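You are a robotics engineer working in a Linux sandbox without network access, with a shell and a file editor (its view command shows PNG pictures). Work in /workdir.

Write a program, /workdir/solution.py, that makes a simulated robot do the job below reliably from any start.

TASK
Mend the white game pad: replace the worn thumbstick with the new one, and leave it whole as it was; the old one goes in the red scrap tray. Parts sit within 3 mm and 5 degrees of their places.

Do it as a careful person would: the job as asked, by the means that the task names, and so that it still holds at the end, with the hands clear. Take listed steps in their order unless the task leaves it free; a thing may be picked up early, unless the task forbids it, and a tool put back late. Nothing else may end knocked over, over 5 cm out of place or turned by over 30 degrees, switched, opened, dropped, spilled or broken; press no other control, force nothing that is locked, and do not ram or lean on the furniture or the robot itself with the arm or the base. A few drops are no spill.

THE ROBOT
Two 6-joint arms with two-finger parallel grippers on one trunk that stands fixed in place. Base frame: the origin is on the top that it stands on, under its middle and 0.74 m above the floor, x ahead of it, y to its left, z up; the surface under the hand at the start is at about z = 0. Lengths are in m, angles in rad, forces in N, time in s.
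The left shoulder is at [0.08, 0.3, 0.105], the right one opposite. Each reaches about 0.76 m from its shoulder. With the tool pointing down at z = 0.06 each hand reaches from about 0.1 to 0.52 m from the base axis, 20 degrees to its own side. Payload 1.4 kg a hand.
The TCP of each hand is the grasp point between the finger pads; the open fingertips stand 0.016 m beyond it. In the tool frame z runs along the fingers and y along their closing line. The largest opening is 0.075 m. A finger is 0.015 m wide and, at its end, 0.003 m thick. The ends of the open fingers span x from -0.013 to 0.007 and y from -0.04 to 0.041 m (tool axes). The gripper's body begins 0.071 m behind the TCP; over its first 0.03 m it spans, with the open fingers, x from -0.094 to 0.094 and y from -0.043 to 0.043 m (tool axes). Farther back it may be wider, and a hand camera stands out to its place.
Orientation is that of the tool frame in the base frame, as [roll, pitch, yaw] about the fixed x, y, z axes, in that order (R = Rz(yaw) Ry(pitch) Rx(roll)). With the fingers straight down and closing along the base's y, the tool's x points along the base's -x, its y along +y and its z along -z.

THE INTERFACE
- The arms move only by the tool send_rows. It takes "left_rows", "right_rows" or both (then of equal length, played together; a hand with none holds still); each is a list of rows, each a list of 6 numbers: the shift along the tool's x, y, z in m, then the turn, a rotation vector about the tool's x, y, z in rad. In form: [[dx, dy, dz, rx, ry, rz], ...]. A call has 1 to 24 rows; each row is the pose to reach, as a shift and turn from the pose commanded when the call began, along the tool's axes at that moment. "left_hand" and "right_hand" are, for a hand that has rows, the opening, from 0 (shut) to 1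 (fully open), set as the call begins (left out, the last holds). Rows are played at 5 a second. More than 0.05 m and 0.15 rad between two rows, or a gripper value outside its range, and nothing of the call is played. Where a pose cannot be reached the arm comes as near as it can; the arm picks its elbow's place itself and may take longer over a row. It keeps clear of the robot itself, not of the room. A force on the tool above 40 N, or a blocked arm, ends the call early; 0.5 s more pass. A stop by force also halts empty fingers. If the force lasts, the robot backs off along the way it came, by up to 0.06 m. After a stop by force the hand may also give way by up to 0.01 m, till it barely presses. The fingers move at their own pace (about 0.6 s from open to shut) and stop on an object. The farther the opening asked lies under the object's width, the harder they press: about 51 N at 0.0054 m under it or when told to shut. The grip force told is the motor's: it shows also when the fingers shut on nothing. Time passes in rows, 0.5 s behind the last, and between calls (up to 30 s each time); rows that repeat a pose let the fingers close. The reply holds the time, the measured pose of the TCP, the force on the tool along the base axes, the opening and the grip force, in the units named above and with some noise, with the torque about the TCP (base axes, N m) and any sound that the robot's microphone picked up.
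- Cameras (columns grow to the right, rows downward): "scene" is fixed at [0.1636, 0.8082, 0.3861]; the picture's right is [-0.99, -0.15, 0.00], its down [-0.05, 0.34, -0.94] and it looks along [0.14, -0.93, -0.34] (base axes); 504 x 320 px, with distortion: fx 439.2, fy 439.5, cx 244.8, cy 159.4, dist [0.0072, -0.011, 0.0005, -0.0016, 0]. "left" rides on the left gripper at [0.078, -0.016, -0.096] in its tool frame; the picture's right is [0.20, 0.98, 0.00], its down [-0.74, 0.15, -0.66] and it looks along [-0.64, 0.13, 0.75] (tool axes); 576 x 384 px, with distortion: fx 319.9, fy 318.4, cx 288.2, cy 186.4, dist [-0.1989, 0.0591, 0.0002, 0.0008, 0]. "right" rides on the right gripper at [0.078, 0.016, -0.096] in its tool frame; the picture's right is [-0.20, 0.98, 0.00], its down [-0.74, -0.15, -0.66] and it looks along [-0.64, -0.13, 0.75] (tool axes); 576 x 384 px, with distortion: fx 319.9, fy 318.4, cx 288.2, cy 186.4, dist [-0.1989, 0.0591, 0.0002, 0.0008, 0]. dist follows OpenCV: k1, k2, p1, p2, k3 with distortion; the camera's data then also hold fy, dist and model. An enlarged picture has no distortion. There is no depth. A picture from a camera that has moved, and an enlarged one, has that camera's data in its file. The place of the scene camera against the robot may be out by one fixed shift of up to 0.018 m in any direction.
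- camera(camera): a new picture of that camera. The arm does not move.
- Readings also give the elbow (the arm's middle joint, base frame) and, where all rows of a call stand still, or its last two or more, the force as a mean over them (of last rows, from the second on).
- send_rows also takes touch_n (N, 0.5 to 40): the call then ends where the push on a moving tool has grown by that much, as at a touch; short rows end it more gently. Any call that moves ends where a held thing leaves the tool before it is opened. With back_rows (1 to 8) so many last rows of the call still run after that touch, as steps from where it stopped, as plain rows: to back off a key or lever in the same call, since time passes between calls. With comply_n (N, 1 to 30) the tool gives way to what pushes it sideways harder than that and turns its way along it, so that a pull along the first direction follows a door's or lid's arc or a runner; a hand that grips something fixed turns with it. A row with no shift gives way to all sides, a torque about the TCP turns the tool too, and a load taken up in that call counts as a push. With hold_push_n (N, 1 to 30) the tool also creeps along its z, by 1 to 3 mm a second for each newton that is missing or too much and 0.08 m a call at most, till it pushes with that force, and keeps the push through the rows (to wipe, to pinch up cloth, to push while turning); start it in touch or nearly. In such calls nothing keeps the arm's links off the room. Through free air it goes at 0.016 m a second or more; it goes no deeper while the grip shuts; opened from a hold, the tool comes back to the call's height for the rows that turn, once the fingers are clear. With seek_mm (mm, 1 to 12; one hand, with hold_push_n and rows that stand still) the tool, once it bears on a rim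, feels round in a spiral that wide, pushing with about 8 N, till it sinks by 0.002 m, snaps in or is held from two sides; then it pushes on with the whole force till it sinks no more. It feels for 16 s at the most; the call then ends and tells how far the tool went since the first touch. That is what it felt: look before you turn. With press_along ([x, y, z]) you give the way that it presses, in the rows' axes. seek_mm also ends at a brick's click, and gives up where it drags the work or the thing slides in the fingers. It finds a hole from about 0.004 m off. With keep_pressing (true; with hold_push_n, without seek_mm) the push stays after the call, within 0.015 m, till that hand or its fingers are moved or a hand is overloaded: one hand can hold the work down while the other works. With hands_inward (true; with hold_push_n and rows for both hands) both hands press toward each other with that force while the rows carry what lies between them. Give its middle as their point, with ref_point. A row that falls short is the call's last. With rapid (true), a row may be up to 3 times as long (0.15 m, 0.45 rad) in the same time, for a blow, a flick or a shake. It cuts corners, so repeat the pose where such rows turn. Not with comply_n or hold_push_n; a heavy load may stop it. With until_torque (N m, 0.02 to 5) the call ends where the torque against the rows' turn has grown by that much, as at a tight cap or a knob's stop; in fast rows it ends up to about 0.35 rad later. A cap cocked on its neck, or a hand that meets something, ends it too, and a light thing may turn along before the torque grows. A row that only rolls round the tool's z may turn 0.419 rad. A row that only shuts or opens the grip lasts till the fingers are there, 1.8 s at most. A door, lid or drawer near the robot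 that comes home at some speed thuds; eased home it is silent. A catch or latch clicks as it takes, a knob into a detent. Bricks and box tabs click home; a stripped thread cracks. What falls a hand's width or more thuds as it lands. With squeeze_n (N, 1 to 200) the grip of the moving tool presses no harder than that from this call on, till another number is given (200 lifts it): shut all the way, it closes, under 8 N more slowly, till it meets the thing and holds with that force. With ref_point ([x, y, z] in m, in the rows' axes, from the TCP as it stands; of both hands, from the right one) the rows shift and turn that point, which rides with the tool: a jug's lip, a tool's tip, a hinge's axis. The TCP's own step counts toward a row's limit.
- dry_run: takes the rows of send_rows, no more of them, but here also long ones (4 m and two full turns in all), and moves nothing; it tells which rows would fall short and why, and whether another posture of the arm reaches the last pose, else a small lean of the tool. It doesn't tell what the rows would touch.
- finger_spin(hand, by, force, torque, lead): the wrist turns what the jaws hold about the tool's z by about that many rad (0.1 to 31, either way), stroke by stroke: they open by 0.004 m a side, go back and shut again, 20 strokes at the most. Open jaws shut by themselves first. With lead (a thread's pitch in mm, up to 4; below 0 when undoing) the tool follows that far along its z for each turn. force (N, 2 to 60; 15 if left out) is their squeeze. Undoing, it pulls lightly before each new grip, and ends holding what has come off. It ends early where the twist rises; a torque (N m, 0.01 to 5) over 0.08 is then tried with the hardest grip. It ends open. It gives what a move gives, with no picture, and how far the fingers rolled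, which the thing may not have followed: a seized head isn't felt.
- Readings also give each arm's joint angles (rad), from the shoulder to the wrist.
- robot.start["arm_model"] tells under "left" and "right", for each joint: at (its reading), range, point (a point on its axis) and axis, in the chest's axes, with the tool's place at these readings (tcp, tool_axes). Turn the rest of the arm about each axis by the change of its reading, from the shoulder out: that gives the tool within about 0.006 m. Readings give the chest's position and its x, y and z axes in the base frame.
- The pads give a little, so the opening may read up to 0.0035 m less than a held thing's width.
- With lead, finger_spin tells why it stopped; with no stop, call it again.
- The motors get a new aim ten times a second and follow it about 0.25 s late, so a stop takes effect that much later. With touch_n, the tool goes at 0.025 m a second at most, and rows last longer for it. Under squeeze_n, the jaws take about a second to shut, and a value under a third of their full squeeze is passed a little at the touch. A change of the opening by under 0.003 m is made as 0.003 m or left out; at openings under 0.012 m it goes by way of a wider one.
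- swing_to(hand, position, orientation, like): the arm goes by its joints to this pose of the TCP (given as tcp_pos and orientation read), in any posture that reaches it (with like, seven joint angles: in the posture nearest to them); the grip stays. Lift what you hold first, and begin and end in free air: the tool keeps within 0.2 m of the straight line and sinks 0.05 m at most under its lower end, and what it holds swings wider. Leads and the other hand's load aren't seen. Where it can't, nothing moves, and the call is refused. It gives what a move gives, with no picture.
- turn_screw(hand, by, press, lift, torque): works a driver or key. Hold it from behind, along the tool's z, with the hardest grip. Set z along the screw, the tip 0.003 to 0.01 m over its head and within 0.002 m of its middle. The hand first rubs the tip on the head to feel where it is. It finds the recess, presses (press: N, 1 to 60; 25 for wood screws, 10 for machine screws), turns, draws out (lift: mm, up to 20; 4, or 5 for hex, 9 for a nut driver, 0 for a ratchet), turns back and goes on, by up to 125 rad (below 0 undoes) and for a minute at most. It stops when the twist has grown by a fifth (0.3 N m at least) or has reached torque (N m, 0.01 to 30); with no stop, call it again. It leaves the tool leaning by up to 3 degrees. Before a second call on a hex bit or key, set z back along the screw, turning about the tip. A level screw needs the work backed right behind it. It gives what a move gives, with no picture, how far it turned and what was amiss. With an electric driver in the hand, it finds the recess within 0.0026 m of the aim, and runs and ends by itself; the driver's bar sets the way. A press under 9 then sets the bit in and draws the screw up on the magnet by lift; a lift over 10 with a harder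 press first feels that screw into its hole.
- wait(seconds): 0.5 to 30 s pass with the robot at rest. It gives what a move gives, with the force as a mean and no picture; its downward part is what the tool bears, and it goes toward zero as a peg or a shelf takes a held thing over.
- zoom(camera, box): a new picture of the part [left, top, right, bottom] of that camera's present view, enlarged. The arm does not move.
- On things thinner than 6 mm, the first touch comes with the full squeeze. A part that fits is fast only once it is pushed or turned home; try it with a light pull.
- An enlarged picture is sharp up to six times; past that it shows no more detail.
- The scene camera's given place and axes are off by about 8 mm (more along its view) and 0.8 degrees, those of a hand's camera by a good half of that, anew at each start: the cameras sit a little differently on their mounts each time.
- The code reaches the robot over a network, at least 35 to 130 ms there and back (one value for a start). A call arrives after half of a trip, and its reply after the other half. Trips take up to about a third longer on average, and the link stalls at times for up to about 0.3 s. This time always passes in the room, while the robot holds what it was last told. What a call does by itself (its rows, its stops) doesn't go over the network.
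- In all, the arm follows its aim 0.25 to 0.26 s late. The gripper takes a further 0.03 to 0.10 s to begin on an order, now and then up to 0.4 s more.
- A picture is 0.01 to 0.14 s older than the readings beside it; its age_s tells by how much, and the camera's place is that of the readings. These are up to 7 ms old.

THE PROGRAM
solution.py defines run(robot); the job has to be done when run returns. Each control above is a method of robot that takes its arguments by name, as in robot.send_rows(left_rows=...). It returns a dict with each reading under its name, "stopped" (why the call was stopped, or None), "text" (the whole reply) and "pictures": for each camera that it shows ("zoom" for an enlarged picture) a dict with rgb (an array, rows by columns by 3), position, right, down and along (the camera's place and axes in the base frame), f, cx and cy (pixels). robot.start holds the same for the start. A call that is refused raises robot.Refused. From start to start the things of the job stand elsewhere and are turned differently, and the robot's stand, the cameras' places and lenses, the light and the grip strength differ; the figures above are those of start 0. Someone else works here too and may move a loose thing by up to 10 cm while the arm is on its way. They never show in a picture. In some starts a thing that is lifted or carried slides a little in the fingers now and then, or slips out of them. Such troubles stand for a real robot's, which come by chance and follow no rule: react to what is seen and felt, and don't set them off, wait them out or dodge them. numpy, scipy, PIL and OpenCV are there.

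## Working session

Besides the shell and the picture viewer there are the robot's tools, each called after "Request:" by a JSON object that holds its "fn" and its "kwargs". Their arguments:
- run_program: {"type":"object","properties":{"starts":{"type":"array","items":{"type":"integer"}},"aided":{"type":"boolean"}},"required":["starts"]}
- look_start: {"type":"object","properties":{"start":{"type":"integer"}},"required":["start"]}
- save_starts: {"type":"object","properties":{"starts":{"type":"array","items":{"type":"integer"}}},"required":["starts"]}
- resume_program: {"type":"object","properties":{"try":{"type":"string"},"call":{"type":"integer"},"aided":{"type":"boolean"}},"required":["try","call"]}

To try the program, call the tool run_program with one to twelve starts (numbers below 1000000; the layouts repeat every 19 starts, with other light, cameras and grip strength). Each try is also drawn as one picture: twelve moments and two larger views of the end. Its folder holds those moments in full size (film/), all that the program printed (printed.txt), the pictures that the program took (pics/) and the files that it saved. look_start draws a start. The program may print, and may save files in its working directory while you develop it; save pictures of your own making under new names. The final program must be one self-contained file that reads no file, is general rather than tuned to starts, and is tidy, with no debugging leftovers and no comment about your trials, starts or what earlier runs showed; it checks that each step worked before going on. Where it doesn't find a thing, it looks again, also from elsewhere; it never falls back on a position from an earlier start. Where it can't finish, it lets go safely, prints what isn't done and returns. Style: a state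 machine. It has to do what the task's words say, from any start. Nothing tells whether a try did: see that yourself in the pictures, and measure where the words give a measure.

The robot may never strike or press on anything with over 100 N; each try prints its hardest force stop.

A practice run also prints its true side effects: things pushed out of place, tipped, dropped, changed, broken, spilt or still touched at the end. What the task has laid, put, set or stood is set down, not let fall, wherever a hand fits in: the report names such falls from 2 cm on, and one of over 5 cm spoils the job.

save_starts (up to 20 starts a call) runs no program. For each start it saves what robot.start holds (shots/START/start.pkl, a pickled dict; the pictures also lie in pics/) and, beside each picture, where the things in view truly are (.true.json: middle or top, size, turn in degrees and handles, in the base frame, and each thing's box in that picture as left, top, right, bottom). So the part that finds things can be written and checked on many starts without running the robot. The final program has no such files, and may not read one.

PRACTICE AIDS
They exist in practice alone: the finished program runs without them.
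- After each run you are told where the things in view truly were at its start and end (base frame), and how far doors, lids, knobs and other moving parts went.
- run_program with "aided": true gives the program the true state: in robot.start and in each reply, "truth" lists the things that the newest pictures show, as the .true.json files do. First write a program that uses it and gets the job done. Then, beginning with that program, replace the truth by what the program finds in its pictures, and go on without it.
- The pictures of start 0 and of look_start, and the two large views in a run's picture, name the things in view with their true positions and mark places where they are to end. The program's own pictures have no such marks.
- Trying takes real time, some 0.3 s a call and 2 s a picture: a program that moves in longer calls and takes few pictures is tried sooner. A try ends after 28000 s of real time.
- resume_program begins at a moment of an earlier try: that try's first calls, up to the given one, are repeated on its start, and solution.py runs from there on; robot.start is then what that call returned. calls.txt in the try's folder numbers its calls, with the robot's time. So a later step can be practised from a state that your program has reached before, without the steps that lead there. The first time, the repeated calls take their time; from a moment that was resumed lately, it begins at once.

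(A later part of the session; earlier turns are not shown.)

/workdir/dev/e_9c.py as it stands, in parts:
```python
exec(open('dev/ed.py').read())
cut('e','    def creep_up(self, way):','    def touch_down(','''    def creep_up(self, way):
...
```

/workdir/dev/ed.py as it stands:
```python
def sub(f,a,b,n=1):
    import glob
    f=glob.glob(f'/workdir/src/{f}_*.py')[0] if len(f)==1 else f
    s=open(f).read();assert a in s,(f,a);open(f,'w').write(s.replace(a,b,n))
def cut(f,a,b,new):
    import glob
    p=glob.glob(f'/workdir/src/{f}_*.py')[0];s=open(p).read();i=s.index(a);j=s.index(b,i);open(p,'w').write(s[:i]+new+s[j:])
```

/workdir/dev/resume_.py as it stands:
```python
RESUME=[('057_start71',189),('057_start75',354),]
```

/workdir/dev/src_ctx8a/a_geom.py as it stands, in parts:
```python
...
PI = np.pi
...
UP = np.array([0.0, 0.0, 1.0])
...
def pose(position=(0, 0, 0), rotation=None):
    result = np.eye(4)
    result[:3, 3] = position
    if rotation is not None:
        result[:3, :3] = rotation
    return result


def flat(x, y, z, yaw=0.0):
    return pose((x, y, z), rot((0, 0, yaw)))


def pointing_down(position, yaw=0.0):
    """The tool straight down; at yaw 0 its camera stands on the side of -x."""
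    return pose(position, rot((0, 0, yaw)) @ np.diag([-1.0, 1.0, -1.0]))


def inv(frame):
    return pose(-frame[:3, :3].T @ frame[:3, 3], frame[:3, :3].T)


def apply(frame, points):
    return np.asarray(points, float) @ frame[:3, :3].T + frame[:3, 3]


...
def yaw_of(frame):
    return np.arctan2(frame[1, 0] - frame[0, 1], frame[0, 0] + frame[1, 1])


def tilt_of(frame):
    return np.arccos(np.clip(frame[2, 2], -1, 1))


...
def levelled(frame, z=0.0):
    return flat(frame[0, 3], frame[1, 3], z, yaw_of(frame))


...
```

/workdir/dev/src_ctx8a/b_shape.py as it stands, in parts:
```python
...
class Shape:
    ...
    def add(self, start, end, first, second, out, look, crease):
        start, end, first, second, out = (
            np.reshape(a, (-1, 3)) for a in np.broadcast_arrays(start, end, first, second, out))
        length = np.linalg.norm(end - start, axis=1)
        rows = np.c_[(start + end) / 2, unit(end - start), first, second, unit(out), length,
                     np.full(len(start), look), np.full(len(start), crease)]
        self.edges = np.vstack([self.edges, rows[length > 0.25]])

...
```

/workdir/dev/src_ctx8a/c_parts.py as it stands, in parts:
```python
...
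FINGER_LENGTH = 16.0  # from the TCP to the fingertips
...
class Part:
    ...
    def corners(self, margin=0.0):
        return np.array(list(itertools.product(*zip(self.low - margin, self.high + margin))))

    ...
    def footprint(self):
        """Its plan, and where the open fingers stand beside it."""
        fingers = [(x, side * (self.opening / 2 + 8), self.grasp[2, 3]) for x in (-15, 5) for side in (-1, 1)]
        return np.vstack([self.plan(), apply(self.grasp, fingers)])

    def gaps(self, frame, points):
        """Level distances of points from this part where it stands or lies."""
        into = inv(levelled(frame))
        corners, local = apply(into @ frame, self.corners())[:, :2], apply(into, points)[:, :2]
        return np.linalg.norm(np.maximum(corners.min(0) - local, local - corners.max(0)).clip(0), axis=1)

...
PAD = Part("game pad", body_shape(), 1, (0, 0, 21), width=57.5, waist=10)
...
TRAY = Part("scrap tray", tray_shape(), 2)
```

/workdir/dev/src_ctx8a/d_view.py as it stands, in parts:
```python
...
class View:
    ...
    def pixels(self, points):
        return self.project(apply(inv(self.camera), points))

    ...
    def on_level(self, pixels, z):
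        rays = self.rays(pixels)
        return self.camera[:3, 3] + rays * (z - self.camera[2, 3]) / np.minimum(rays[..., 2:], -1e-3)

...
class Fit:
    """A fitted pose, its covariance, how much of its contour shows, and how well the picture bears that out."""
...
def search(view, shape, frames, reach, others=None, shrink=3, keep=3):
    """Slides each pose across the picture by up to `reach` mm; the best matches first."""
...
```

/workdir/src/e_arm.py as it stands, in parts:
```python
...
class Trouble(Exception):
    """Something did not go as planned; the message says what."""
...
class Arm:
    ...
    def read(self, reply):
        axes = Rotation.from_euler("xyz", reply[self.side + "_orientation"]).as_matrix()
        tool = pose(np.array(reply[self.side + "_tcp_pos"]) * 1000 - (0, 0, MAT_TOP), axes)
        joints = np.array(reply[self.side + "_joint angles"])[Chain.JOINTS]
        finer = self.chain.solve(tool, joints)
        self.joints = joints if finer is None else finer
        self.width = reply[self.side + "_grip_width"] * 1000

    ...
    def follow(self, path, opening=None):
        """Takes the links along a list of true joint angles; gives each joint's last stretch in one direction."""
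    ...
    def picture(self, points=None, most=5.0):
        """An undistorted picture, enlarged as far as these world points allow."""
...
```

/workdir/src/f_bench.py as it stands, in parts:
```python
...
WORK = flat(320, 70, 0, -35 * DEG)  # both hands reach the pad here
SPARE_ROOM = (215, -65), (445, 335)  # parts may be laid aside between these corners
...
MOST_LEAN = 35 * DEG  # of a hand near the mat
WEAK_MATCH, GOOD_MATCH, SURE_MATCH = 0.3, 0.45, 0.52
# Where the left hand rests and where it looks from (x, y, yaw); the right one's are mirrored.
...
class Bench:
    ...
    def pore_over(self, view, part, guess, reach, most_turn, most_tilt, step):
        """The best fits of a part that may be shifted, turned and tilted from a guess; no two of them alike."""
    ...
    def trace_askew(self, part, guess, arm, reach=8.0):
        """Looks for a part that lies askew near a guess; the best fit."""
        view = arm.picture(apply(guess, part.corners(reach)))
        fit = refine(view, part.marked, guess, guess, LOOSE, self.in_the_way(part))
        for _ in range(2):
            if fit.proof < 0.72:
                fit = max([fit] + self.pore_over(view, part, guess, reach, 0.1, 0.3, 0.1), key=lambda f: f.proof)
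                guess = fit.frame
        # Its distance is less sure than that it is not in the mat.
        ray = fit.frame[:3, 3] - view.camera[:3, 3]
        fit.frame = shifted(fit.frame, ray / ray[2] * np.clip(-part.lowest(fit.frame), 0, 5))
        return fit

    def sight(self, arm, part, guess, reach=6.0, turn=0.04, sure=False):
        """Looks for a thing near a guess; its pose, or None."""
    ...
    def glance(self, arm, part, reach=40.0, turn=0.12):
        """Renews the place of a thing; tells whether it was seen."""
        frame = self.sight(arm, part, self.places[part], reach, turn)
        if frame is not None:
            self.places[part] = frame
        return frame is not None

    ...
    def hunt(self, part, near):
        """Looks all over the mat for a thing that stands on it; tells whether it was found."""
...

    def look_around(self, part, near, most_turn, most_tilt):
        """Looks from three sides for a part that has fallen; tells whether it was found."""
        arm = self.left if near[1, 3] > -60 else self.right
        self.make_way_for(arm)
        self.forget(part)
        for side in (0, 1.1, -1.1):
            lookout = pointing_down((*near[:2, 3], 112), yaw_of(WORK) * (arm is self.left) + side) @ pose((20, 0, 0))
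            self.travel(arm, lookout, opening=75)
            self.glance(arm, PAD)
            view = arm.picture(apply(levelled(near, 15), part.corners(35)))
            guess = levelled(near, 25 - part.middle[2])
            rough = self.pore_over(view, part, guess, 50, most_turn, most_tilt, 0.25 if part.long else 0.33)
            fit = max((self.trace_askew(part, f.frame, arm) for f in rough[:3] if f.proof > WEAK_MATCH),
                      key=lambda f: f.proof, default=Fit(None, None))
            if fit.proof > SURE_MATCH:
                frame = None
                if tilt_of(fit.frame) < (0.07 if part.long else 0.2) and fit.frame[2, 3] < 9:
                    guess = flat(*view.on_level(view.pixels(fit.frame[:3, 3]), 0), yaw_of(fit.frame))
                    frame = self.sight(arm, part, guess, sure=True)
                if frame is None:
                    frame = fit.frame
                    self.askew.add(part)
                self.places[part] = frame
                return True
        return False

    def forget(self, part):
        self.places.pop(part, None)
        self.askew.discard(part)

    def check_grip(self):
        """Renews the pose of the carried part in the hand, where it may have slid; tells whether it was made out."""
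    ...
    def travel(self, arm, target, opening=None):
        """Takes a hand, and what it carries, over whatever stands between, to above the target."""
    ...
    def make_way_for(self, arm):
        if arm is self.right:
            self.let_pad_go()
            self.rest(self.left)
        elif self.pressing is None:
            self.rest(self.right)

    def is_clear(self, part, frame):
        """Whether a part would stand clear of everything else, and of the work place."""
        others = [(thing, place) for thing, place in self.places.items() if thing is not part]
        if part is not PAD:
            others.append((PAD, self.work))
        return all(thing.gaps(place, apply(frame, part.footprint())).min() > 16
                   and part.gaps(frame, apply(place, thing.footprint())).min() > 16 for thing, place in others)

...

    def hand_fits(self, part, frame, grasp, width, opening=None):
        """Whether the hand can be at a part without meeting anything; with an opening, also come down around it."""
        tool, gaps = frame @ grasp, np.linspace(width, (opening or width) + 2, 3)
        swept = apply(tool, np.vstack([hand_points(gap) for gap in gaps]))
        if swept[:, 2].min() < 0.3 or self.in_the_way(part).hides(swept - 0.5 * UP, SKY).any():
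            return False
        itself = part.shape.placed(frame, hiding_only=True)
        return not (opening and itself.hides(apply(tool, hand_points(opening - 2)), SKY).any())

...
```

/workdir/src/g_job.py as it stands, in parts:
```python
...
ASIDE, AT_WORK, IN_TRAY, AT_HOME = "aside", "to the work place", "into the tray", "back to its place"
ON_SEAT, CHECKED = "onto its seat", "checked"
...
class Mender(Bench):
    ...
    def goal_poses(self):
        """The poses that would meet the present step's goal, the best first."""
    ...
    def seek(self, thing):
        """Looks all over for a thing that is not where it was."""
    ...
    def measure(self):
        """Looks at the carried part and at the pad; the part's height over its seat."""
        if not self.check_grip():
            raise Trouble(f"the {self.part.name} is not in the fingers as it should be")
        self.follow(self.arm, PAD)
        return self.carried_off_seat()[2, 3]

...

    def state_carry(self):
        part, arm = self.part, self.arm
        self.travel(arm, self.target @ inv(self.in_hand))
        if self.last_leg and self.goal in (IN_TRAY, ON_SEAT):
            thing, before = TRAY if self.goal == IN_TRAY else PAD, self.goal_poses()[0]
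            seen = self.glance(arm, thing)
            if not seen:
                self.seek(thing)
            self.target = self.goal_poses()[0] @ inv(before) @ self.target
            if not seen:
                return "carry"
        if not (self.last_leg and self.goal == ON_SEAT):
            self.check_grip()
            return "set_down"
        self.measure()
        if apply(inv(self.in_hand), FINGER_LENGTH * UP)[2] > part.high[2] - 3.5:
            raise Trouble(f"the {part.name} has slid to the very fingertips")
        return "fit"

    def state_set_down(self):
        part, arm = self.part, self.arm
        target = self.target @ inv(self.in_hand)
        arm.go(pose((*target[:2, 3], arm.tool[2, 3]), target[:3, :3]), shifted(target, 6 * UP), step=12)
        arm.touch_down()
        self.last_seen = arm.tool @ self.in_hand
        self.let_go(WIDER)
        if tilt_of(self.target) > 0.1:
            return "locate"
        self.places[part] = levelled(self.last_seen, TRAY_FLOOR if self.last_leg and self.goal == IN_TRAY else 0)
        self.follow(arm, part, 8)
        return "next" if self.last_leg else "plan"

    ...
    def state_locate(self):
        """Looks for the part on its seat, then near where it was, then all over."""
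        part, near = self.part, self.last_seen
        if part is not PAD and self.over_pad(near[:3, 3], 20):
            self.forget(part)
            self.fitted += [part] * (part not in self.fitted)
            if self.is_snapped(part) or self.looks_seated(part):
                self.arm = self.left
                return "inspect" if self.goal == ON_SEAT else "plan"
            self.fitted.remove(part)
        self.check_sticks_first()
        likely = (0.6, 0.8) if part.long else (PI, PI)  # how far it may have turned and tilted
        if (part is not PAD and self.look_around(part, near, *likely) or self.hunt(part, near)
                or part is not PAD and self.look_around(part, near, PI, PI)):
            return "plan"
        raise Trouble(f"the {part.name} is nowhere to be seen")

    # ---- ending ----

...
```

```bash
cd /workdir && cat src/c_parts.py | sed -n 1,224p
```

```text
# --------------------------------------------------------------------------
# The parts, each with its origin at the level of its underside.  The pad's
# frame lies on the mat under the face plate: x to the disc, y off the grips.
# --------------------------------------------------------------------------
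STICK_PLACES = [(-26, -7), (26, -7)]
POST_PLACES = [(-51, 9), (51, 9)]
LOCK_PLACE = (0, 8)


def body_shape():
    shape = Shape()
    corners, radii = [(34.05, -28.95), (49.6, -80.6), (86.2, -80.3), (67.95, 28.85)], [6.2, 16.5, 16.4, 12]
    outline = polygon(corners + [(-x, y) for x, y in corners[::-1]], radii + radii[::-1], 2.5)
    shape.loft(outline, wall(0, 14, 3.75, 2.7), DARK, foot=False)
    shape.paint(oblong(120, 49, step=2), 14.3, GREEN)
    shape.loft(circle(3.1, *LOCK_PLACE, 24), [(0, 14.3), (0, 30.8), (1.25, 33)], LIGHT)
    for side, stick, post in zip((-1, 1), STICK_PLACES, POST_PLACES):
        shape.block(oblong(28, 38, 13, 62 * side, -56), 14, 26)
        shape.block(oblong(3, 50, 0.1, 62 * side), 14, 21)
        shape.loft(oblong(27.7, 7.2, 1.5, 44 * side, 31.2), wall(1.6, 12.2, 2.6, 2.6), DARK, foot=False)
        shape.loft(circle(3.62, *post, 24), [(0, 14.3), (0, 43.5), (1.25, 45.4)], LIGHT)
        outer, inner = (oblong(size, size, 0.05, *stick, 1.2) for size in (29.1, 27))
        shape.loft(outer, wall(14.3, 19.6), LIGHT, solid=False)
        shape.loft(hole(inner), wall(14.3, 19.6), LIGHT, crease=LIGHT, foot=False, solid=False)
        shape.block(outer, 14, 19.6, [inner])
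    return shape


def plate_shape():
    shape = Shape()
    outline = oblong(131.5, 57.6, 4.8, step=2.5)
    shape.loft(outline, wall(0, 26, 2.5), ANY, solid=False)
    holes = [circle(10.6, *place) for place in STICK_PLACES] + [circle(4.42, *place, 24) for place in POST_PLACES]
    for ring in holes:
        shape.loft(hole(ring), wall(24, 26), LIGHT, crease=LIGHT, foot=False, solid=False)
    shape.block(outline, 24, 26, holes, shrink=2.8)
    shape.block(outline, 0, 24, [oblong(127, 53, 4)], shrink=0.4)
    for x in (-11, 11):
        shape.paint(oblong(9.2, 4.3, 0.3, x, 16.05, 1), 26.3, DARK)
    return shape


def bracket_shape():
    shape = Shape()
    outline = oblong(84, 43.6, y=-2.7, step=2)
    holes = [circle(10, *place) for place in STICK_PLACES] + [circle(3.9, *LOCK_PLACE, 24)]
    for ring in [outline] + [hole(ring) for ring in holes]:
        shape.loft(ring, wall(6.3, 8), ANY, crease=ANY, foot=False, solid=False)
    shape.block(outline, 6.3, 8, holes)
    for y in (-23.7, 18.3):
        shape.block(oblong(84.6, 2.2, y=y), 0, 7)
    return shape


def cap_shape():
    shape = Shape()
    shape.loft(circle(6.5, count=64), wall(0, 9.2, 0.8), ORANGE)
    return shape


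def cap_marks():
    """The groove under its lid and the hole in its underside."""
    shape = Shape()
    points, normals = circle(6.55, count=64)
    ring, out = np.c_[points, np.full(64, 6.7)], np.c_[normals, np.zeros(64)]
    shape.add(ring, np.roll(ring, -1, 0), out, out, -UP, DARK, DARK)
    shape.paint(circle(3.2), 0, DARK, pose(rotation=rot((PI, 0, 0))))
    return shape


def stick_shape(worn):
    shape = Shape()
    shape.loft(oblong(24.2, 24.2, step=1), wall(0, 10.4), ANY, crease=ANY)
    for k in range(4):
        side = pose(rotation=rot((0, 0, k * PI / 2)) @ rot((PI / 2, 0, 0)))
        shape.paint(oblong(13.7, 4.35, y=7.45, step=0.7), 12.1, TEAL, side)
    shape.loft(circle(7.42, count=32), wall(10.4, 11.5), DARK)
    shape.loft(circle(3, count=24), wall(16, 32.1), DARK, foot=False)
    shape.loft(circle(8.47), wall(32.1, 41.05, 1.75), ANY if worn else DARK, foot=False)
    if not worn:
        shape.paint(circle(6.42), 41.35, TEAL)
        shape.paint(hole(circle(4.5)), 41.35, TEAL)
    return shape


def disc_shape():
    shape = Shape()
    shape.loft(circle(11.8), wall(0, 9.3, 1.6), BLUE)
    for x, y in circle(6.92, count=4)[0]:
        shape.loft(circle(3.78, x, y, 20), wall(9.3, 10.4), YELLOW)
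    return shape


def cross_shape():
    shape = Shape()
    arm = [(11.3, -3.75, 0), (11.3, 3.75, 0), (4.5, 3.75, 0), (3.75, 4.5, 0)]
    corners = np.vstack([apply(flat(0, 0, 0, k * PI / 2), arm)[:, :2] for k in range(4)])
    shape.loft(polygon(corners, [0.4, 0.4, 0.05, 0.05] * 4, 1), wall(0, 9.7, 0.4), DARK)
    return shape


def tray_shape():
    shape = Shape()
    outer, inner = oblong(101, 91, 8, step=2.5), oblong(95, 85, 5, step=2.5)
    shape.loft(outer, wall(0, 25, 1.5), RED, solid=False)
    shape.block(outer, 0, 25, [inner], shrink=1.5)
    shape.block(outer, 0, 4)
    return shape


def fingertip_shape(width):
    """Those edges of the open fingers that stand out against the mat, in the tool's frame."""
    shape = Shape()
    for side in (-1, 1):
        mirror = np.array([1, side, 1])
        for start, end, faces, out, count in (
                ((6.25, 3.35, 13.3), (6.28, 5.3, 2.2), ((1, 0, 0), (-1, 0, 0)), (0, 1, 0), 12),
                ((6.5, 1.25, 16), (6.5, 2.35, 16), ((1, 0, 0), (-1, 0, 0)), (0, 0, 1), 4),
                ((3.9, 0, 16), (-3.7, 0, 16), ((0, -1, 0), (0, 0, 1)), (0, -1, 0.2), 8),
                ((-7.5, 0, 13.4), (-26.6, 0.27, -8.7), ((0, -1, 0), (-1, 0, 0)), (0, -1, 0), 12)):
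            line = (np.linspace(start, end, count + 1) + (0, width / 2, 0)) * mirror
            shape.add(line[:-1], line[1:], faces[0] * mirror, faces[1] * mirror, out * mirror, DARK, -1)
    return shape


# Corners (x, y outwards from the inner face, z) of convex bodies that hold one finger and its rail.
FINGER_BODIES = [
    [(x, y, z) for z, xs, thick in ((16, (6.5, -5.5), 3), (0, (6.5, -19.5), 5.7), (-12, (10, -30), 8))
     for x in xs for y in (0, thick)],
    [(x, y, z) for z, xs, thick in ((-5, (8, -24), 6.5), (-60, (24, -70), 25)) for x in xs for y in (0, thick)],
    [(x, y, z) for x in (12, -94) for y in (-40, 30) for z in (-60, -90)]]
FINGER_LENGTH = 16.0  # from the TCP to the fingertips


@functools.lru_cache(64)
def hand_points(opening):
    """Points all over the fingers and the front of the gripper's body, in the tool's frame."""
    rears = {0: -6, 2: -8, 5: -10, 9: -14, 14: -18, 20: -24, 28: -32, 38: -45, 48: -60, 56: -77, 63: -94}
    fingers = [(x, side * (opening / 2 + y), FINGER_LENGTH - back) for back, rear in rears.items()
               for x in np.linspace(rear, 7 + 0.2 * max(back - 16, 0), 7)
               for y in np.linspace(0, 3.3 + 0.17 * back + 0.16 * max(back - 21, 0), 3) for side in (-1, 1)]
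    return np.array(fingers + list(itertools.product(np.linspace(-94, 94, 13), (-43, -21, 0, 21, 43), (-71,))))


class Part:
    """A thing of the job: how it looks, how it is held, and how it goes onto the pad."""

    def __init__(self, name, shape, folds, grip=(0, 0, 0), yaw=0.0, width=0, opening=75, waist=4.8, deeper=0.0,
                 seat=None, entries=(), hold=None, push_yaw=0.0, spot=None, marks=Shape()):
        self.name, self.shape = name, shape
        self.marked = shape + marks  # with faint edges that tell which way up it lies
        self.folds = folds  # how often it looks the same in one turn
        self.grasp = pointing_down(grip, yaw)  # the tool in the part's frame
        self.width, self.opening = width, opening
        self.waist = waist  # height of the middle of the faces that are gripped
        self.deeper = deeper  # the fingers reach this much farther down where it is on its seat
        self.seat = seat  # its pose in the pad's frame
        self.entries = entries  # heights over the seat: where it meets a post or socket, and where it is past that
        self.hold = hold  # push fits only: where the pad is held down while it is pulled off
        self.push_yaw = push_yaw  # push fits only: how the hand is turned to press it home
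        self.spot = spot  # where it is best laid aside
        self.low, self.high = shape.edges[:, :3].min(0) * (1, 1, 0), shape.edges[:, :3].max(0)
        self.middle, self.long = (self.low + self.high) / 2, self.high[0] > 30

    def corners(self, margin=0.0):
        return np.array(list(itertools.product(*zip(self.low - margin, self.high + margin))))

    def lowest(self, frame):
        """The height of its lowest point in a pose."""
        points = self.corners() if self.long else self.shape.edges[:, :3]
        return apply(frame, points)[:, 2].min()

    def plan(self, z=0.0):
        """Points all over its plan."""
        xs, ys = (np.linspace(a, b, int((b - a) / 15) + 2) for a, b in zip(self.low[:2], self.high[:2]))
        return np.array(list(itertools.product(xs, ys, (z,))))

    def footprint(self):
        """Its plan, and where the open fingers stand beside it."""
        fingers = [(x, side * (self.opening / 2 + 8), self.grasp[2, 3]) for x in (-15, 5) for side in (-1, 1)]
        return np.vstack([self.plan(), apply(self.grasp, fingers)])

    def gaps(self, frame, points):
        """Level distances of points from this part where it stands or lies."""
        into = inv(levelled(frame))
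        corners, local = apply(into @ frame, self.corners())[:, :2], apply(into, points)[:, :2]
        return np.linalg.norm(np.maximum(corners.min(0) - local, local - corners.max(0)).clip(0), axis=1)

    def pinches(self):
        """Each pair of faces that the fingers can take it by: a pose between them, y across, and their distance."""
        if not self.long:
            yaws = np.arange(0, 360, 90 if self is CROSS else 15) * DEG
            return [(pointing_down((0, 0, self.waist), yaw), self.width) for yaw in yaws]
        pinches = [(pointing_down((x * self.high[0], self.middle[1], self.waist)), self.width)
                   for x in np.linspace(-0.8, 0.8, 9)]
        pinches += [(pose((0, y, self.middle[2]), rot((PI / 2, 0, 0))), self.high[2])
                    for y in (self.low[1] + 4, self.high[1] - 4)]
        return [(pinch @ flat(0, 0, 0, yaw), width) for pinch, width in pinches for yaw in (0, PI)]


# Where a fingertip holds the pad down (x, y, z), and how far its hand then leans away.
ON_PLATE, ON_GRIP = (0, -19, 40, 55 * DEG), (-62, -55, 31, 46 * DEG)
CROSS = Part("direction cross", cross_shape(), 4, (-2.5, 0, 18.5), width=22.2, opening=36,
             seat=flat(*POST_PLACES[0], 40), entries=[(5.4, 1.5)], hold=ON_PLATE, spot=(255, 185))
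DISC = Part("button disc", disc_shape(), 4, (0, 0, 18.5), width=22.7, opening=38,
            seat=flat(*POST_PLACES[1], 40), entries=[(5.4, 1.5)], hold=ON_PLATE, spot=(275, 245))
PLATE = Part("face plate", plate_shape(), 1, (0, 0, 24), width=57.3, waist=16,
             seat=flat(0, 0, 14), entries=[(17.1, 13), (7.4, 3)], hold=ON_GRIP,
             push_yaw=PI / 2, spot=(380, 190))
CAP = Part("lock cap", cap_shape(), 24, (0, 1, 18.5), PI / 2, width=12, opening=25,
           seat=flat(*LOCK_PLACE, 27), entries=[(6, 1.3)], hold=ON_GRIP,
           push_yaw=PI / 2, spot=(280, 305), marks=cap_marks())
BRACKET = Part("stick bracket", bracket_shape(), 1, (0, -2.7, 16.7), width=43, opening=58, waist=4, deeper=3,
               seat=flat(0, 0, 19), entries=[(29.8, 21.5), (7.7, 2.8)], spot=(385, 295))
WORN, SOUND, NEW = (
    Part(name, stick_shape(name.startswith("worn")), 4, (0, 0, 46), width=15.8, opening=32, waist=36.5,
         entries=[(5.6, 3)], spot=spot)
    for name, spot in (("worn thumbstick", (265, -10)), ("sound thumbstick", (250, 130)),
                       ("new thumbstick", (230, -50))))
PAD = Part("game pad", body_shape(), 1, (0, 0, 21), width=57.5, waist=10)
PAD.high[2] = 56
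TRAY = Part("scrap tray", tray_shape(), 2)
```

```bash
cd /workdir && cat dev/rs.sh dev/mk.sh dev/x_stop3.py; python3 dev/lg.py 069_start78 300 420 | head -80
```

```text
#!/bin/bash
# usage: dev/rs.sh RUN:call [RUN:call ...] [exp.py]   (the one whose time matches is resumed)
cd /workdir; L=""; X=""
for a in "$@"; do if [[ $a == *.py ]]; then X="$X $a"; else L="$L('${a%%:*}',${a##*:}),"; fi; done
echo "RESUME=[$L]" > dev/resume_.py; dev/mk.sh dev/resume_.py $X
#!/bin/bash
# usage: dev/mk.sh [exp.py...]   -> solution.py = src + common + harness + exp
cd /workdir; cat src/[a-z]_*.py dev/common.py dev/harness.py "$@" > solution.py; python3 -m py_compile solution.py
def main(m,state):
    m.steps=m.steps[:1]+[(CAP,ON_SEAT)]
    Mender.state_finish=lambda s:None
    m.run(state)
069_start78
 <OFF new thumbstick [0.2 -0.8 0.4]> 
[301] sound thumbstick checked: <OFF sound thumbstick [0.7 -0.8 0.4]> 
[305] stick bracket onto its seat: g307 c313 <call 314 send_rows [] stopped in row 6 (left hand): the held thing left the tool; the commanded pose is now the measured one> <PRINT Trouble in state 'carry': the left arm was stopped: stopped in row 6 (left hand): the held thing left the tool; the commanded pose is > RECOVER314 (#321 disc 0.21) landx2
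[336] stick bracket aside: g338 <PRINT Trouble in state 'unload': there is no room to set the stick bracket down> RECOVER345 <PRINT Trouble in state 'unload': there is no room to set the stick bracket down> RECOVER345 <PRINT Trouble in state 'unload': there is no room to set the stick bracket down> RECOVER345 <PRINT Trouble in state 'unload': there is no room to set the stick bracket down> RECOVER345 <PRINT Trouble in state 'unload': there is no room to set the stick bracket down> <PRINT Not done: stick bracket aside> <PRINT Not done: sound thumbstick checked> <PRINT Not done: new thumbstick checked> <PRINT Not done: stick bracket onto its seat> <PRINT Not done: sound thumbstick checked> <PRINT Not done: new thumbstick checked> <PRINT Not done: lock cap onto its seat> <PRINT Not done: face plate onto its seat> <PRINT Not done: direction cross onto its seat> <PRINT Not done: button disc onto its seat> <PRINT Not done: game pad back to its place> landx2
```

```bash
cd /workdir && python3 dev/lg.py 069_start88 380 470 -v | cut -c1-220 | head -120
```

```text
069_start88
#382 l plate 0.84 len 90 d [0.1 3.9 -2. 0.1 -0.7 -0.9]
[382] GRASP t=644
land [0.6 -0.7 1. -0.1 0.1 -0.2] lead [-10. 24. 14. -18. -23. -15.]
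#384 l plate 0.78 len 94 d [-0. -0.8 -0.8 -0.1 -0.4 -0.2]
grip (0, 45) w 57.3
[386] CARRY t=654
#389 l pad 0.36 len 17 d [-4.9 -3.4 6.3 -0.1 -0.8 1.3]
#392 l pad 0.29 len 24 d [-0.5 1.5 -0.4 0.1 0.1 1.4]
#393 l pad 0.08 len 63 d [1.2 -6.1 -1. -0.3 -0.3 4.7]
#394 l pad 0.08 len 78 d [1.5 -1.5 2.8 0.1 0.2 3.5]
#395 l pad 0.15 len 54 d [-2.8 -6.3 -7. -0.3 -0.8 11.9]
#399 l pad 0.27 len 38 d [-5.3 3.7 -4.8 -0.8 0.7 0.8]
#400 l pad 0.16 len 52 d [-5. 9.4 2.4 0.9 0.2 4.7]
#401 l pad 0.12 len 47 d [3.2 0.1 -4.2 -0.2 0.1 1.2]
#402 l pad 0.07 len 61 d [0.6 0.2 -4. 0.4 -1. 1.7]
#406 l pad 0.10 len 66 d [3.3 -0.8 -2. 0. -0.5 3.9]
#409 l pad 0.11 len 83 d [1.1 0.8 -4.4 -0. -0.9 -4.5]
#410 l pad 0.12 len 65 d [-1.7 0. 5.1 -0.2 0.1 -0.3]
#411 l pad 0.39 len 44 d [-11.8 2.5 3.3 -0.3 2.5 7.3]
#412 l pad 0.14 len 74 d [2.9 -3.2 -20.1 -0.9 2.9 -10.5]
#416 l pad 0.18 len 39 d [-5.6 3.1 0.9 0.6 0.2 4.8]
#417 l pad 0.18 len 41 d [-1.9 -5. -2.1 -0.4 -0.3 9.5]
#418 l pad 0.28 len 26 d [3.6 -4.6 3.4 -0.2 -0.7 -3.3]
#419 l pad 0.08 len 79 d [-3.1 5.5 8.5 0.6 -0.7 -4.7]
#423 l pad 0.52 len 79 d [-1.4 -1.4 -0.5 0.3 0.8 -1.3]
#424 l pad 0.31 len 77 d [-7.5 8.4 -1.2 -1.9 0.5 13.8]
#425 l pad 0.14 len 89 d [-1. 2.6 -13.2 -0.5 0.3 11.2]
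#426 l pad 0.16 len 91 d [-9. -0.7 2.1 -0.5 1.2 1.5]
#429 l pad 0.21 len 43 d [0.7 3.9 -0.3 0.7 -0. -2.1]
#430 l pad 0.18 len 49 d [-3.4 12.6 5.8 0.1 0.4 3.5]
#431 l pad 0.13 len 33 d [3.7 4.5 -0.4 -0.6 0.1 -3.5]
#432 l pad 0.04 len 47 d [8. -5.3 -2. -0.7 -0.2 -8.4]
#435 l pad 0.31 len 21 d [11.8 -7.9 5.1 -0.9 0.9 -10.6]
#436 l pad 0.28 len 27 d [-14.8 -6.8 -6.9 0. 1.2 -11.8]
#437 l pad 0.12 len 64 d [-2.9 8.3 -3.1 1. -0.8 -5.9]
#438 l pad 0.09 len 68 d [-9. 10.6 -4.6 1.9 0.3 10.5]
#441 l pad 0.43 len 70 d [-3. 1.2 0.7 -0.3 0.4 -1.1]
#442 l pad 0.36 len 73 d [-2.9 -8.4 1.3 -0.5 0.3 -16.7]
#443 l pad 0.20 len 77 d [-10. -2.4 9. 0.5 1.6 11.5]
#444 l pad 0.31 len 73 d [-13.7 -8.4 0.6 -1. 0.7 14.8]
#448 l pad 0.26 len 8 d [4.7 -1.8 0.8 -0.3 -0.4 6.5]
#449 l pad 0.17 len 13 d [3.8 -8.5 0.3 -1.3 -0. -7.4]
#450 l pad 0.16 len 34 d [-0.7 10. -2.8 1.7 -0.1 -8.7]
#451 l pad 0.15 len 15 d [-6.3 -6.5 2.5 -0.8 0.4 0.6]
PRINT Trouble in state 'carry': the game pad is nowhere to be seen
[451] RECOVER t=922
[451] UNLOAD t=922
unload to [380. 190. 0. -63.3 0.] carry
[451] CARRY t=922
INHAND plate 0.76 [2.2 -0.2 -0.1 0.2 -7.6 0.5]
[454] SET_DOWN t=944
go left [3.8 -6.5 4.5]
from z 34.6
dip 8 z 34.1 [-0.8 0.8 9.]
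strain left 0 [1.2 0.7 -0.8 -0. -0.1 -0.1] [-1.3 0.6 1.5]
grip (91.00000000000001,) w 75.0
#461 l plate 0.86 len 93 d [1. -1.2 7.9 -2.6 -4.8 0.3]
[461] PLAN ('face plate', 'onto its seat') t=954 real=1707
way left [384. 186. 0. -64. 0.] -> [329. 74. 14. -36. 0.] True
[461] FIND t=954
#464 l plate 0.87 len 89 d [0.2 1.3 -0.2 -0.7 -0.4 0.8]
[464] GRASP t=958
land [-0. 0.9 0.1 -0.4 -0.2 -0.1] lead [-10. 26. 14. -18. -22. -16.]
#466 l plate 0.78 len 97 d [4.1 -2.6 -1.4 -0.1 -0.3 0.]
land [0.5 -0.2 1.1 0.1 0.1 0.1] lead [-9. 25. 13. -17. -21. -15.]
#468 l plate 0.76 len 95 d [0. -0.5 0.2 -0. 0.1 -0.1]
land [-1. 0.2 0.2 -0.3 0. -0.1] lead [-11. 25. 14. -16. -23. -17.]
#470 l plate 0.77 len 93 d [0.2 -0. 0.2 0. 0. -0.]
grip (0, 45) w 57.3
```

```bash
cd /workdir && cat dev/harness.py dev/common.py | head -220
```

```text
# ---------------- development harness (not part of the final program) ----------------
import os
PARTS={p.name:p for p in (CROSS,DISC,PLATE,CAP,BRACKET,WORN,SOUND,NEW,PAD,TRAY)}
REC=[];LOG=open('log.txt','w')
def log(*a): print(*a,file=LOG,flush=True)
class Counted:
    def __init__(s,r): s.r=r;s.n=0;s.start=r.start;s.Refused=r.Refused;s.last=r.start;s.truth=r.start.get('truth')
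    def __getattr__(s,k):
        f=getattr(s.r,k)
        def g(**kw):
            s.n+=1;r=f(**kw)
            if 'time' in r: s.last=r
            if 'truth' in r: s.truth=r['truth']
            h=[x for x in r['text'].split('\n') if x.startswith('heard') or 'reach' in x]
            if h or r.get('stopped'): log('     call',s.n,k,h,r.get('stopped'))
            return r
        return g
class Pk(pickle.Pickler):
    def persistent_id(s,o):
        if isinstance(o,Part): return ('part',o.name)
        if isinstance(o,Arm): return ('arm',o.side)
class Up(pickle.Unpickler):
    def persistent_load(s,i): return PARTS[i[1]] if i[0]=='part' else getattr(s.m,i[1])
def save(m,state):
    n=m.left.robot.n
    arms={a.side:{k:(v.__dict__ if k=='chain' else v) for k,v in a.__dict__.items() if k not in('robot','listener')} for a in (m.left,m.right)}
    with open('ck.pkl','ab') as f: Pk(f).dump((n,state,arms,m.__dict__))
def load(robot,run,call):
    m=Mender.__new__(Mender);m.left=Arm.__new__(Arm);m.right=Arm.__new__(Arm);m.left.side='left';m.right.side='right';got=None
    f=open(f'/workdir/runs/{run}/ck.pkl','rb')
    while got is None:
        u=Up(f);u.m=m;c=u.load()
        if c[0]==call: got=c
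    n,state,arms,d=got;m.__dict__.update(dict(askew=set(),states=0,**(dict(width=d['steps'][0][0].width,opening=d['steps'][0][0].opening))));m.__dict__.update(d);robot.n=n
    for a in (m.left,m.right):
        a.__dict__.update(arms[a.side]);a.robot=robot;a.listener=m.listen;a.chain=Chain.__new__(Chain);a.chain.__dict__.update(arms[a.side]['chain'])
    return m,state
def wrap_(cls,name,after=None,before=None):
    f=getattr(cls,name)
    def g(s,*a,**k):
        if before: before(s,*a,**k)
        r=f(s,*a,**k)
        if after: after(s,r,*a,**k)
        return r
    setattr(cls,name,g)
T0=time.time()
for _n in [n for n in dir(Mender) if n.startswith('state_')]:
    def _b(s,_n=_n):
        save(s,_n[6:]);log('[%d] %s'%(s.left.robot.n,_n[6:].upper()),(s.part.name,s.goal) if s.steps else '','t=%.0f real=%.0f'%(s.left.robot.last['time'],time.time()-T0))
    wrap_(Mender,_n,before=_b)
def _pic(s,v,*a,**k):
    v.rec=dict(n=s.robot.n,side=s.side,jpg=cv2.imencode('.jpg',v.rgb,[1,97])[1],v={k:([b.points for b in x] if k=='cover' else x) for k,x in v.__dict__.items() if k not in('rgb','image')},tool=s.tool,mount=s.mount,width=s.width,fits=[],truth=s.robot.truth)
    REC.append(v.rec)
wrap_(Arm,'picture',_pic)
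def _match(s,fit,view,part,guess,*a):
    view.rec['fits'].append(dict(part=part.name,frame=fit.frame,guess=guess,score=fit.score,fitted=[p.name for p in s.fitted],carried=s.carried and s.carried.name,in_hand=s.in_hand,places={p.name:f for p,f in s.places.items()},seats={p.name:f for p,f in s.seats.items()}))
    log('   #%d'%view.rec['n'],view.rec['side'][0],part.name.split()[-1],'%.2f'%fit.score,'len %d'%(100*fit.share),'d',tw(inv(guess)@fit.frame).round(1))
wrap_(Bench,'match',_match)
wrap_(Arm,'calibrate',lambda s,f:log('   calib #%d'%s.robot.n,s.side,'%.2f'%LASTBEST[0].score,tw(LASTBEST[0].frame).round(1)))
LASTBEST=[None];_best=best
def best(f):
    LASTBEST[0]=_best(f);return LASTBEST[0]
def _go(s,r,*t,**k):
    d=s.tool[:3,3]-t[-1][:3,3]
    GO.append((s.robot.n,s.side,d,t[-1][:3,3],s.sag,s.friction))
    if np.abs(d).max()>6: log('   go',s.side,d.round(1))
GO=[];PL=[]
wrap_(Arm,'go',_go)
wrap_(Arm,'follow',lambda s,r,path,*a:PL.append((s.robot.n,s.side,len(path),r,s.aim,s.joints,path[-1]-s.links)))
def _cg(s,r): log('   INHAND',s.carried.name.split()[-1],'%.2f'%LASTFIT[0].score,tw(inv(s._ih)@s.in_hand).round(1))
wrap_(Bench,'check_grip',_cg,lambda s:setattr(s,'_ih',s.in_hand))
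LASTFIT=[None];_refine=refine
def refine(*a,**k):
    LASTFIT[0]=_refine(*a,**k);return LASTFIT[0]
def _F(s): return np.array(s.robot.last[s.side+'_contact_force'])
wrap_(Arm,'land',lambda s,r,links,*a,**k:log('   land',tw(inv(s.chain.forward(links))@s.tool).round(1),'lead',((s.sag-np.sign(RUN_UP)*s.friction)*1000).round()))
wrap_(Arm,'dip',lambda s,r,d:log('   dip',round(d,1),'z %.1f'%s.tool[2,3],_F(s)),lambda s,d:log('   from z %.1f'%s.tool[2,3]))
wrap_(Arm,'strain',lambda s,r,l,f:log('   strain',s.side,np.round(f[-1],1),tw(inv(s.chain.forward(l))@s.tool).round(1),_F(s)))
wrap_(Arm,'grip',lambda s,r,*a:log('   grip',a,'w %.1f'%s.width))
wrap_(Mender,'measure',lambda s,r:log('   MEASURE',tw(s.carried_off_seat()).round(1)))
wrap_(Bench,'off_seat',lambda s,r,arm,p:log('   OFF',p.name,(r*(1,1,57.3)).round(1)))
wrap_(Mender,'state_plan_pinch',lambda s,r:log('   pinch',s.arm.side,'part',fl(s.places[s.part]).round(1),'grasp',s.grasp[:3,3].round(1),'lean %.0f %.0f'%(lean_of(s.places[s.part]@s.grasp)/DEG,lean_of(s.grasp)/DEG),s.width,s.opening))
wrap_(Mender,'state_unload',lambda s,r:log('   unload to',fl(s.target).round(1),r))
def _po(s,r,view,part,*a):
    for f in r[:1]: view.rec['fits'].append(dict(part=part.name,frame=f.frame,guess=f.frame,score=f.score,fitted=[p.name for p in s.fitted],carried=None,in_hand=s.in_hand,places={p.name:f for p,f in s.places.items()},seats={p.name:f for p,f in s.seats.items()}))
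    log('   PORE #%d'%view.rec['n'],*['%.2f %s'%(f.proof,fl(f.frame).round(1)) for f in r[:3]])
wrap_(Bench,"trace_askew",lambda s,r,part,g,*a:log("   ASKEW #%d %.2f"%(s.left.robot.n,r.proof),fl(r.frame).round(1),"d",tw(inv(g)@r.frame).round(1)))
wrap_(Bench,'pore_over',_po)
wrap_(Mender,'state_plan',lambda s,r:r in('find','steady') and log('   way',s.arm.side,fl(s.place_of(s.part)).round(),'->',fl(s.target).round(),s.last_leg))
_print=print
def print(*a,**k):
    _print(*a,**k)
    if 'file' not in k: _print('PRINT',*a,file=LOG,flush=True)
def run(robot):
    robot=Counted(robot)
    try:
        if 'RESUME' in globals():
            def when(r): return next(float(l.split()[1]) for l in open(f'/workdir/runs/{r[0]}/calls.txt') if l.split()[0]==str(r[1]))
            r=min(RESUME,key=lambda r:abs(when(r)-robot.start['time']));log('resumed',r)
            m,state=load(robot,*r)
            if 'main' in globals(): main(m,state)
            else: m.run(state)
        elif 'main' in globals(): main(robot)
        else: Mender(robot).run()
    finally: pickle.dump(REC,open('rec.pkl','wb'));pickle.dump((GO,PL),open('go.pkl','wb'))
wrap_(Arm,'creep_up',lambda s,r,d:log('   creep',round(d,1),'z %.1f'%s.tool[2,3],MM[0] and tw(MM[0].carried_off_seat()).round(1)))
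MM=[None];wrap_(Mender,'run',before=lambda s,*a:MM.__setitem__(0,s))
import pickle,time
np.set_printoptions(precision=2,suppress=True,linewidth=200)
COL=[(255,0,255),(255,0,0),(0,255,0),(255,128,0),(0,0,255),(255,255,0),(0,255,255),(255,255,255),(0,255,255)]
def draw(view,items,k=1):
    im=cv2.resize(view.rgb,None,fx=k,fy=k,interpolation=cv2.INTER_CUBIC)
    for it in items:
        t=Trace(view,*it)
        for p,l in zip(t.pixels,t.looks): cv2.circle(im,tuple(int(x) for x in np.round(((p+0.5)*k-0.5)*16)),int(8*k) if k>1 else 10,COL[l],-1,cv2.LINE_AA,4)
    return im
def grid(ims,out,cols=3):
    h=max(i.shape[0] for i in ims);w=max(i.shape[1] for i in ims)
    W=np.zeros((h*((len(ims)+cols-1)//cols),w*min(cols,len(ims)),3),np.uint8)
    for i,m in enumerate(ims): W[h*(i//cols):h*(i//cols)+m.shape[0],w*(i%cols):w*(i%cols)+m.shape[1]]=m
    cv2.imwrite(out,W[...,::-1])
def truth(r,name):
    t=r['truth']
    if isinstance(t,dict): t=t['things']
    return [x for x in t if x['name']==name and 'centre' in x]
def tw(F): return twist(F)*[1,1,1,57.3,57.3,57.3]
def fl(F): return np.r_[F[:3,3],yaw_of(F)/DEG,tilt_of(F)/DEG]
```

```bash
cd /workdir && rm -rf dev/src_ctx9 && cp -r src dev/src_ctx9 && cat dev/ed.py && cat > dev/e_10a.py <<'EOF'
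exec(open('dev/ed.py').read())
sub('f','WEAK_MATCH, GOOD_MATCH, SURE_MATCH = 0.3, 0.45, 0.52','WEAK_MATCH, GOOD_MATCH, SURE_MATCH, CLEAR_MATCH = 0.3, 0.45, 0.52, 0.7\nAMPLE, TIGHT = 16, 6  # room between things that are laid aside')
sub('f','            if fit.proof < 0.72:','            if fit.proof < CLEAR_MATCH:')
cut('f','    def look_around(self','    def forget(self','''    def look_around(self, part, near, most_turn, most_tilt, least):
        """Looks from three sides for a part that has fallen; tells whether it was found."""
        arm = self.left if near[1, 3] > -60 else self.right
        self.make_way_for(arm)
        self.forget(part)
        for side in (0, 1.1, -1.1):
            lookout = pointing_down((*near[:2, 3], 112), yaw_of(WORK) * (arm is self.left) + side) @ pose((20, 0, 0))
            self.travel(arm, lookout, opening=75)
            self.glance(arm, PAD)
            view = arm.picture(apply(levelled(near, 15), part.corners(35)))
            guess = levelled(near, 25 - part.middle[2])
            rough = self.pore_over(view, part, guess, 50, most_turn, most_tilt, 0.25 if part.long else 0.33)
            fit = max((self.trace_askew(part, f.frame, arm) for f in rough[:3] if f.proof > WEAK_MATCH),
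                      key=lambda f: f.proof, default=Fit(None, None))
            frame = None
            if fit.proof > SURE_MATCH and tilt_of(fit.frame) < (0.07 if part.long else 0.2) and fit.frame[2, 3] < 9:
                guess = flat(*view.on_level(view.pixels(fit.frame[:3, 3]), 0), yaw_of(fit.frame))
                frame = self.sight(arm, part, guess, sure=True)
            if frame is None and fit.proof > least:
                frame = fit.frame
                self.askew.add(part)
            if frame is not None:
                self.places[part] = frame
                return True
        return False

''')
cut('f','    def is_clear(self','    def hand_fits(self','''    def is_clear(self, part, frame, room=0):
        """Whether a part would stand well clear of the pad and the work place, and with room beside all else."""
        others = [(thing, place) for thing, place in self.places.items() if thing is not part]
        if part is not PAD:
            others.append((PAD, self.work))
        return all(min(thing.gaps(place, apply(frame, part.footprint())).min(),
                       part.gaps(frame, apply(place, thing.footprint())).min()) >= (AMPLE if thing is PAD else room)
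                   for thing, place in others)

    def free_spots(self, part, near, yaws):
        """Poses in which a part would stand clear: the roomy ones first, and of those the nearest."""
        (left, low), (right, high) = SPARE_ROOM
        spots = [tuple(near)] + list(itertools.product(range(left, right, 15), range(low, high, 15)))
        spots.sort(key=lambda spot: np.linalg.norm(np.subtract(spot, near)))
        for room, spot, yaw in itertools.product((AMPLE, TIGHT), spots, yaws):
            points = apply(flat(*spot, 0, yaw), part.footprint())
            inside = np.all((points[:, :2] > (left - 5, low - 5)) & (points[:, :2] < (right + 5, high + 5)))
            if inside and self.is_clear(part, flat(*spot, 0, yaw), room):
                yield flat(*spot, 0, yaw)

''')
cut('g','    def state_carry(self','    def state_set_down(self','''    def state_carry(self):
        part, arm = self.part, self.arm
        self.travel(arm, self.target @ inv(self.in_hand))
        made_out = self.check_grip()
        if self.last_leg and self.goal in (IN_TRAY, ON_SEAT):
            thing, before = TRAY if self.goal == IN_TRAY else PAD, self.goal_poses()[0]
            seen = self.glance(arm, thing)
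            if not seen:
                self.seek(thing)
            self.target = self.goal_poses()[0] @ inv(before) @ self.target
            if not seen:
                return "carry"
        if not (self.last_leg and self.goal == ON_SEAT):
            return "set_down"
        if not made_out:
            self.measure()
        if apply(inv(self.in_hand), FINGER_LENGTH * UP)[2] > part.high[2] - 3.5:
            raise Trouble(f"the {part.name} has slid to the very fingertips")
        self.follow(arm, PAD)
        return "fit"

''')
cut('g','''        likely = (0.6, 0.8) if part.long''','''        raise Trouble(f"the {part.name} is nowhere to be seen")

    # ---- ending''','''        searches = [lambda: self.hunt(part, near)]
        if part is not PAD:
            likely = (0.6, 0.8, SURE_MATCH) if part.long else (PI, PI, CLEAR_MATCH)  # turn, tilt, and match wanted
            searches.insert(self.troubles in (2, 4), lambda: self.look_around(part, near, *likely))
            searches.append(lambda: self.look_around(part, near, PI, PI, SURE_MATCH))
        if any(search() for search in searches):
            return "plan"
''')
EOF
python3 dev/e_10a.py && grep -n "is_clear\|look_around" src/*.py && sed -n '/def state_locate/,/ending/p' src/g_job.py
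```

```text
def sub(f,a,b,n=1):
    import glob
    f=glob.glob(f'/workdir/src/{f}_*.py')[0] if len(f)==1 else f
    s=open(f).read();assert a in s,(f,a);open(f,'w').write(s.replace(a,b,n))
def cut(f,a,b,new):
    import glob
    p=glob.glob(f'/workdir/src/{f}_*.py')[0];s=open(p).read();i=s.index(a);j=s.index(b,i);open(p,'w').write(s[:i]+new+s[j:])
src/f_bench.py:188:    def look_around(self, part, near, most_turn, most_tilt, least):
src/f_bench.py:304:    def is_clear(self, part, frame, room=0):
src/f_bench.py:321:            if inside and self.is_clear(part, flat(*spot, 0, yaw), room):
src/g_job.py:133:        return goal == ASIDE and part not in self.askew and self.is_clear(part, self.places[part])
src/g_job.py:570:            searches.insert(self.troubles in (2, 4), lambda: self.look_around(part, near, *likely))
src/g_job.py:571:            searches.append(lambda: self.look_around(part, near, PI, PI, SURE_MATCH))
    def state_locate(self):
        """Looks for the part on its seat, then near where it was, then all over."""
        part, near = self.part, self.last_seen
        if part is not PAD and self.over_pad(near[:3, 3], 20):
            self.forget(part)
            self.fitted += [part] * (part not in self.fitted)
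            if self.is_snapped(part) or self.looks_seated(part):
                self.arm = self.left
                return "inspect" if self.goal == ON_SEAT else "plan"
            self.fitted.remove(part)
        self.check_sticks_first()
        searches = [lambda: self.hunt(part, near)]
        if part is not PAD:
            likely = (0.6, 0.8, SURE_MATCH) if part.long else (PI, PI, CLEAR_MATCH)  # turn, tilt, and match wanted
            searches.insert(self.troubles in (2, 4), lambda: self.look_around(part, near, *likely))
            searches.append(lambda: self.look_around(part, near, PI, PI, SURE_MATCH))
        if any(search() for search in searches):
            return "plan"
        raise Trouble(f"the {part.name} is nowhere to be seen")

    # ---- ending ----
```

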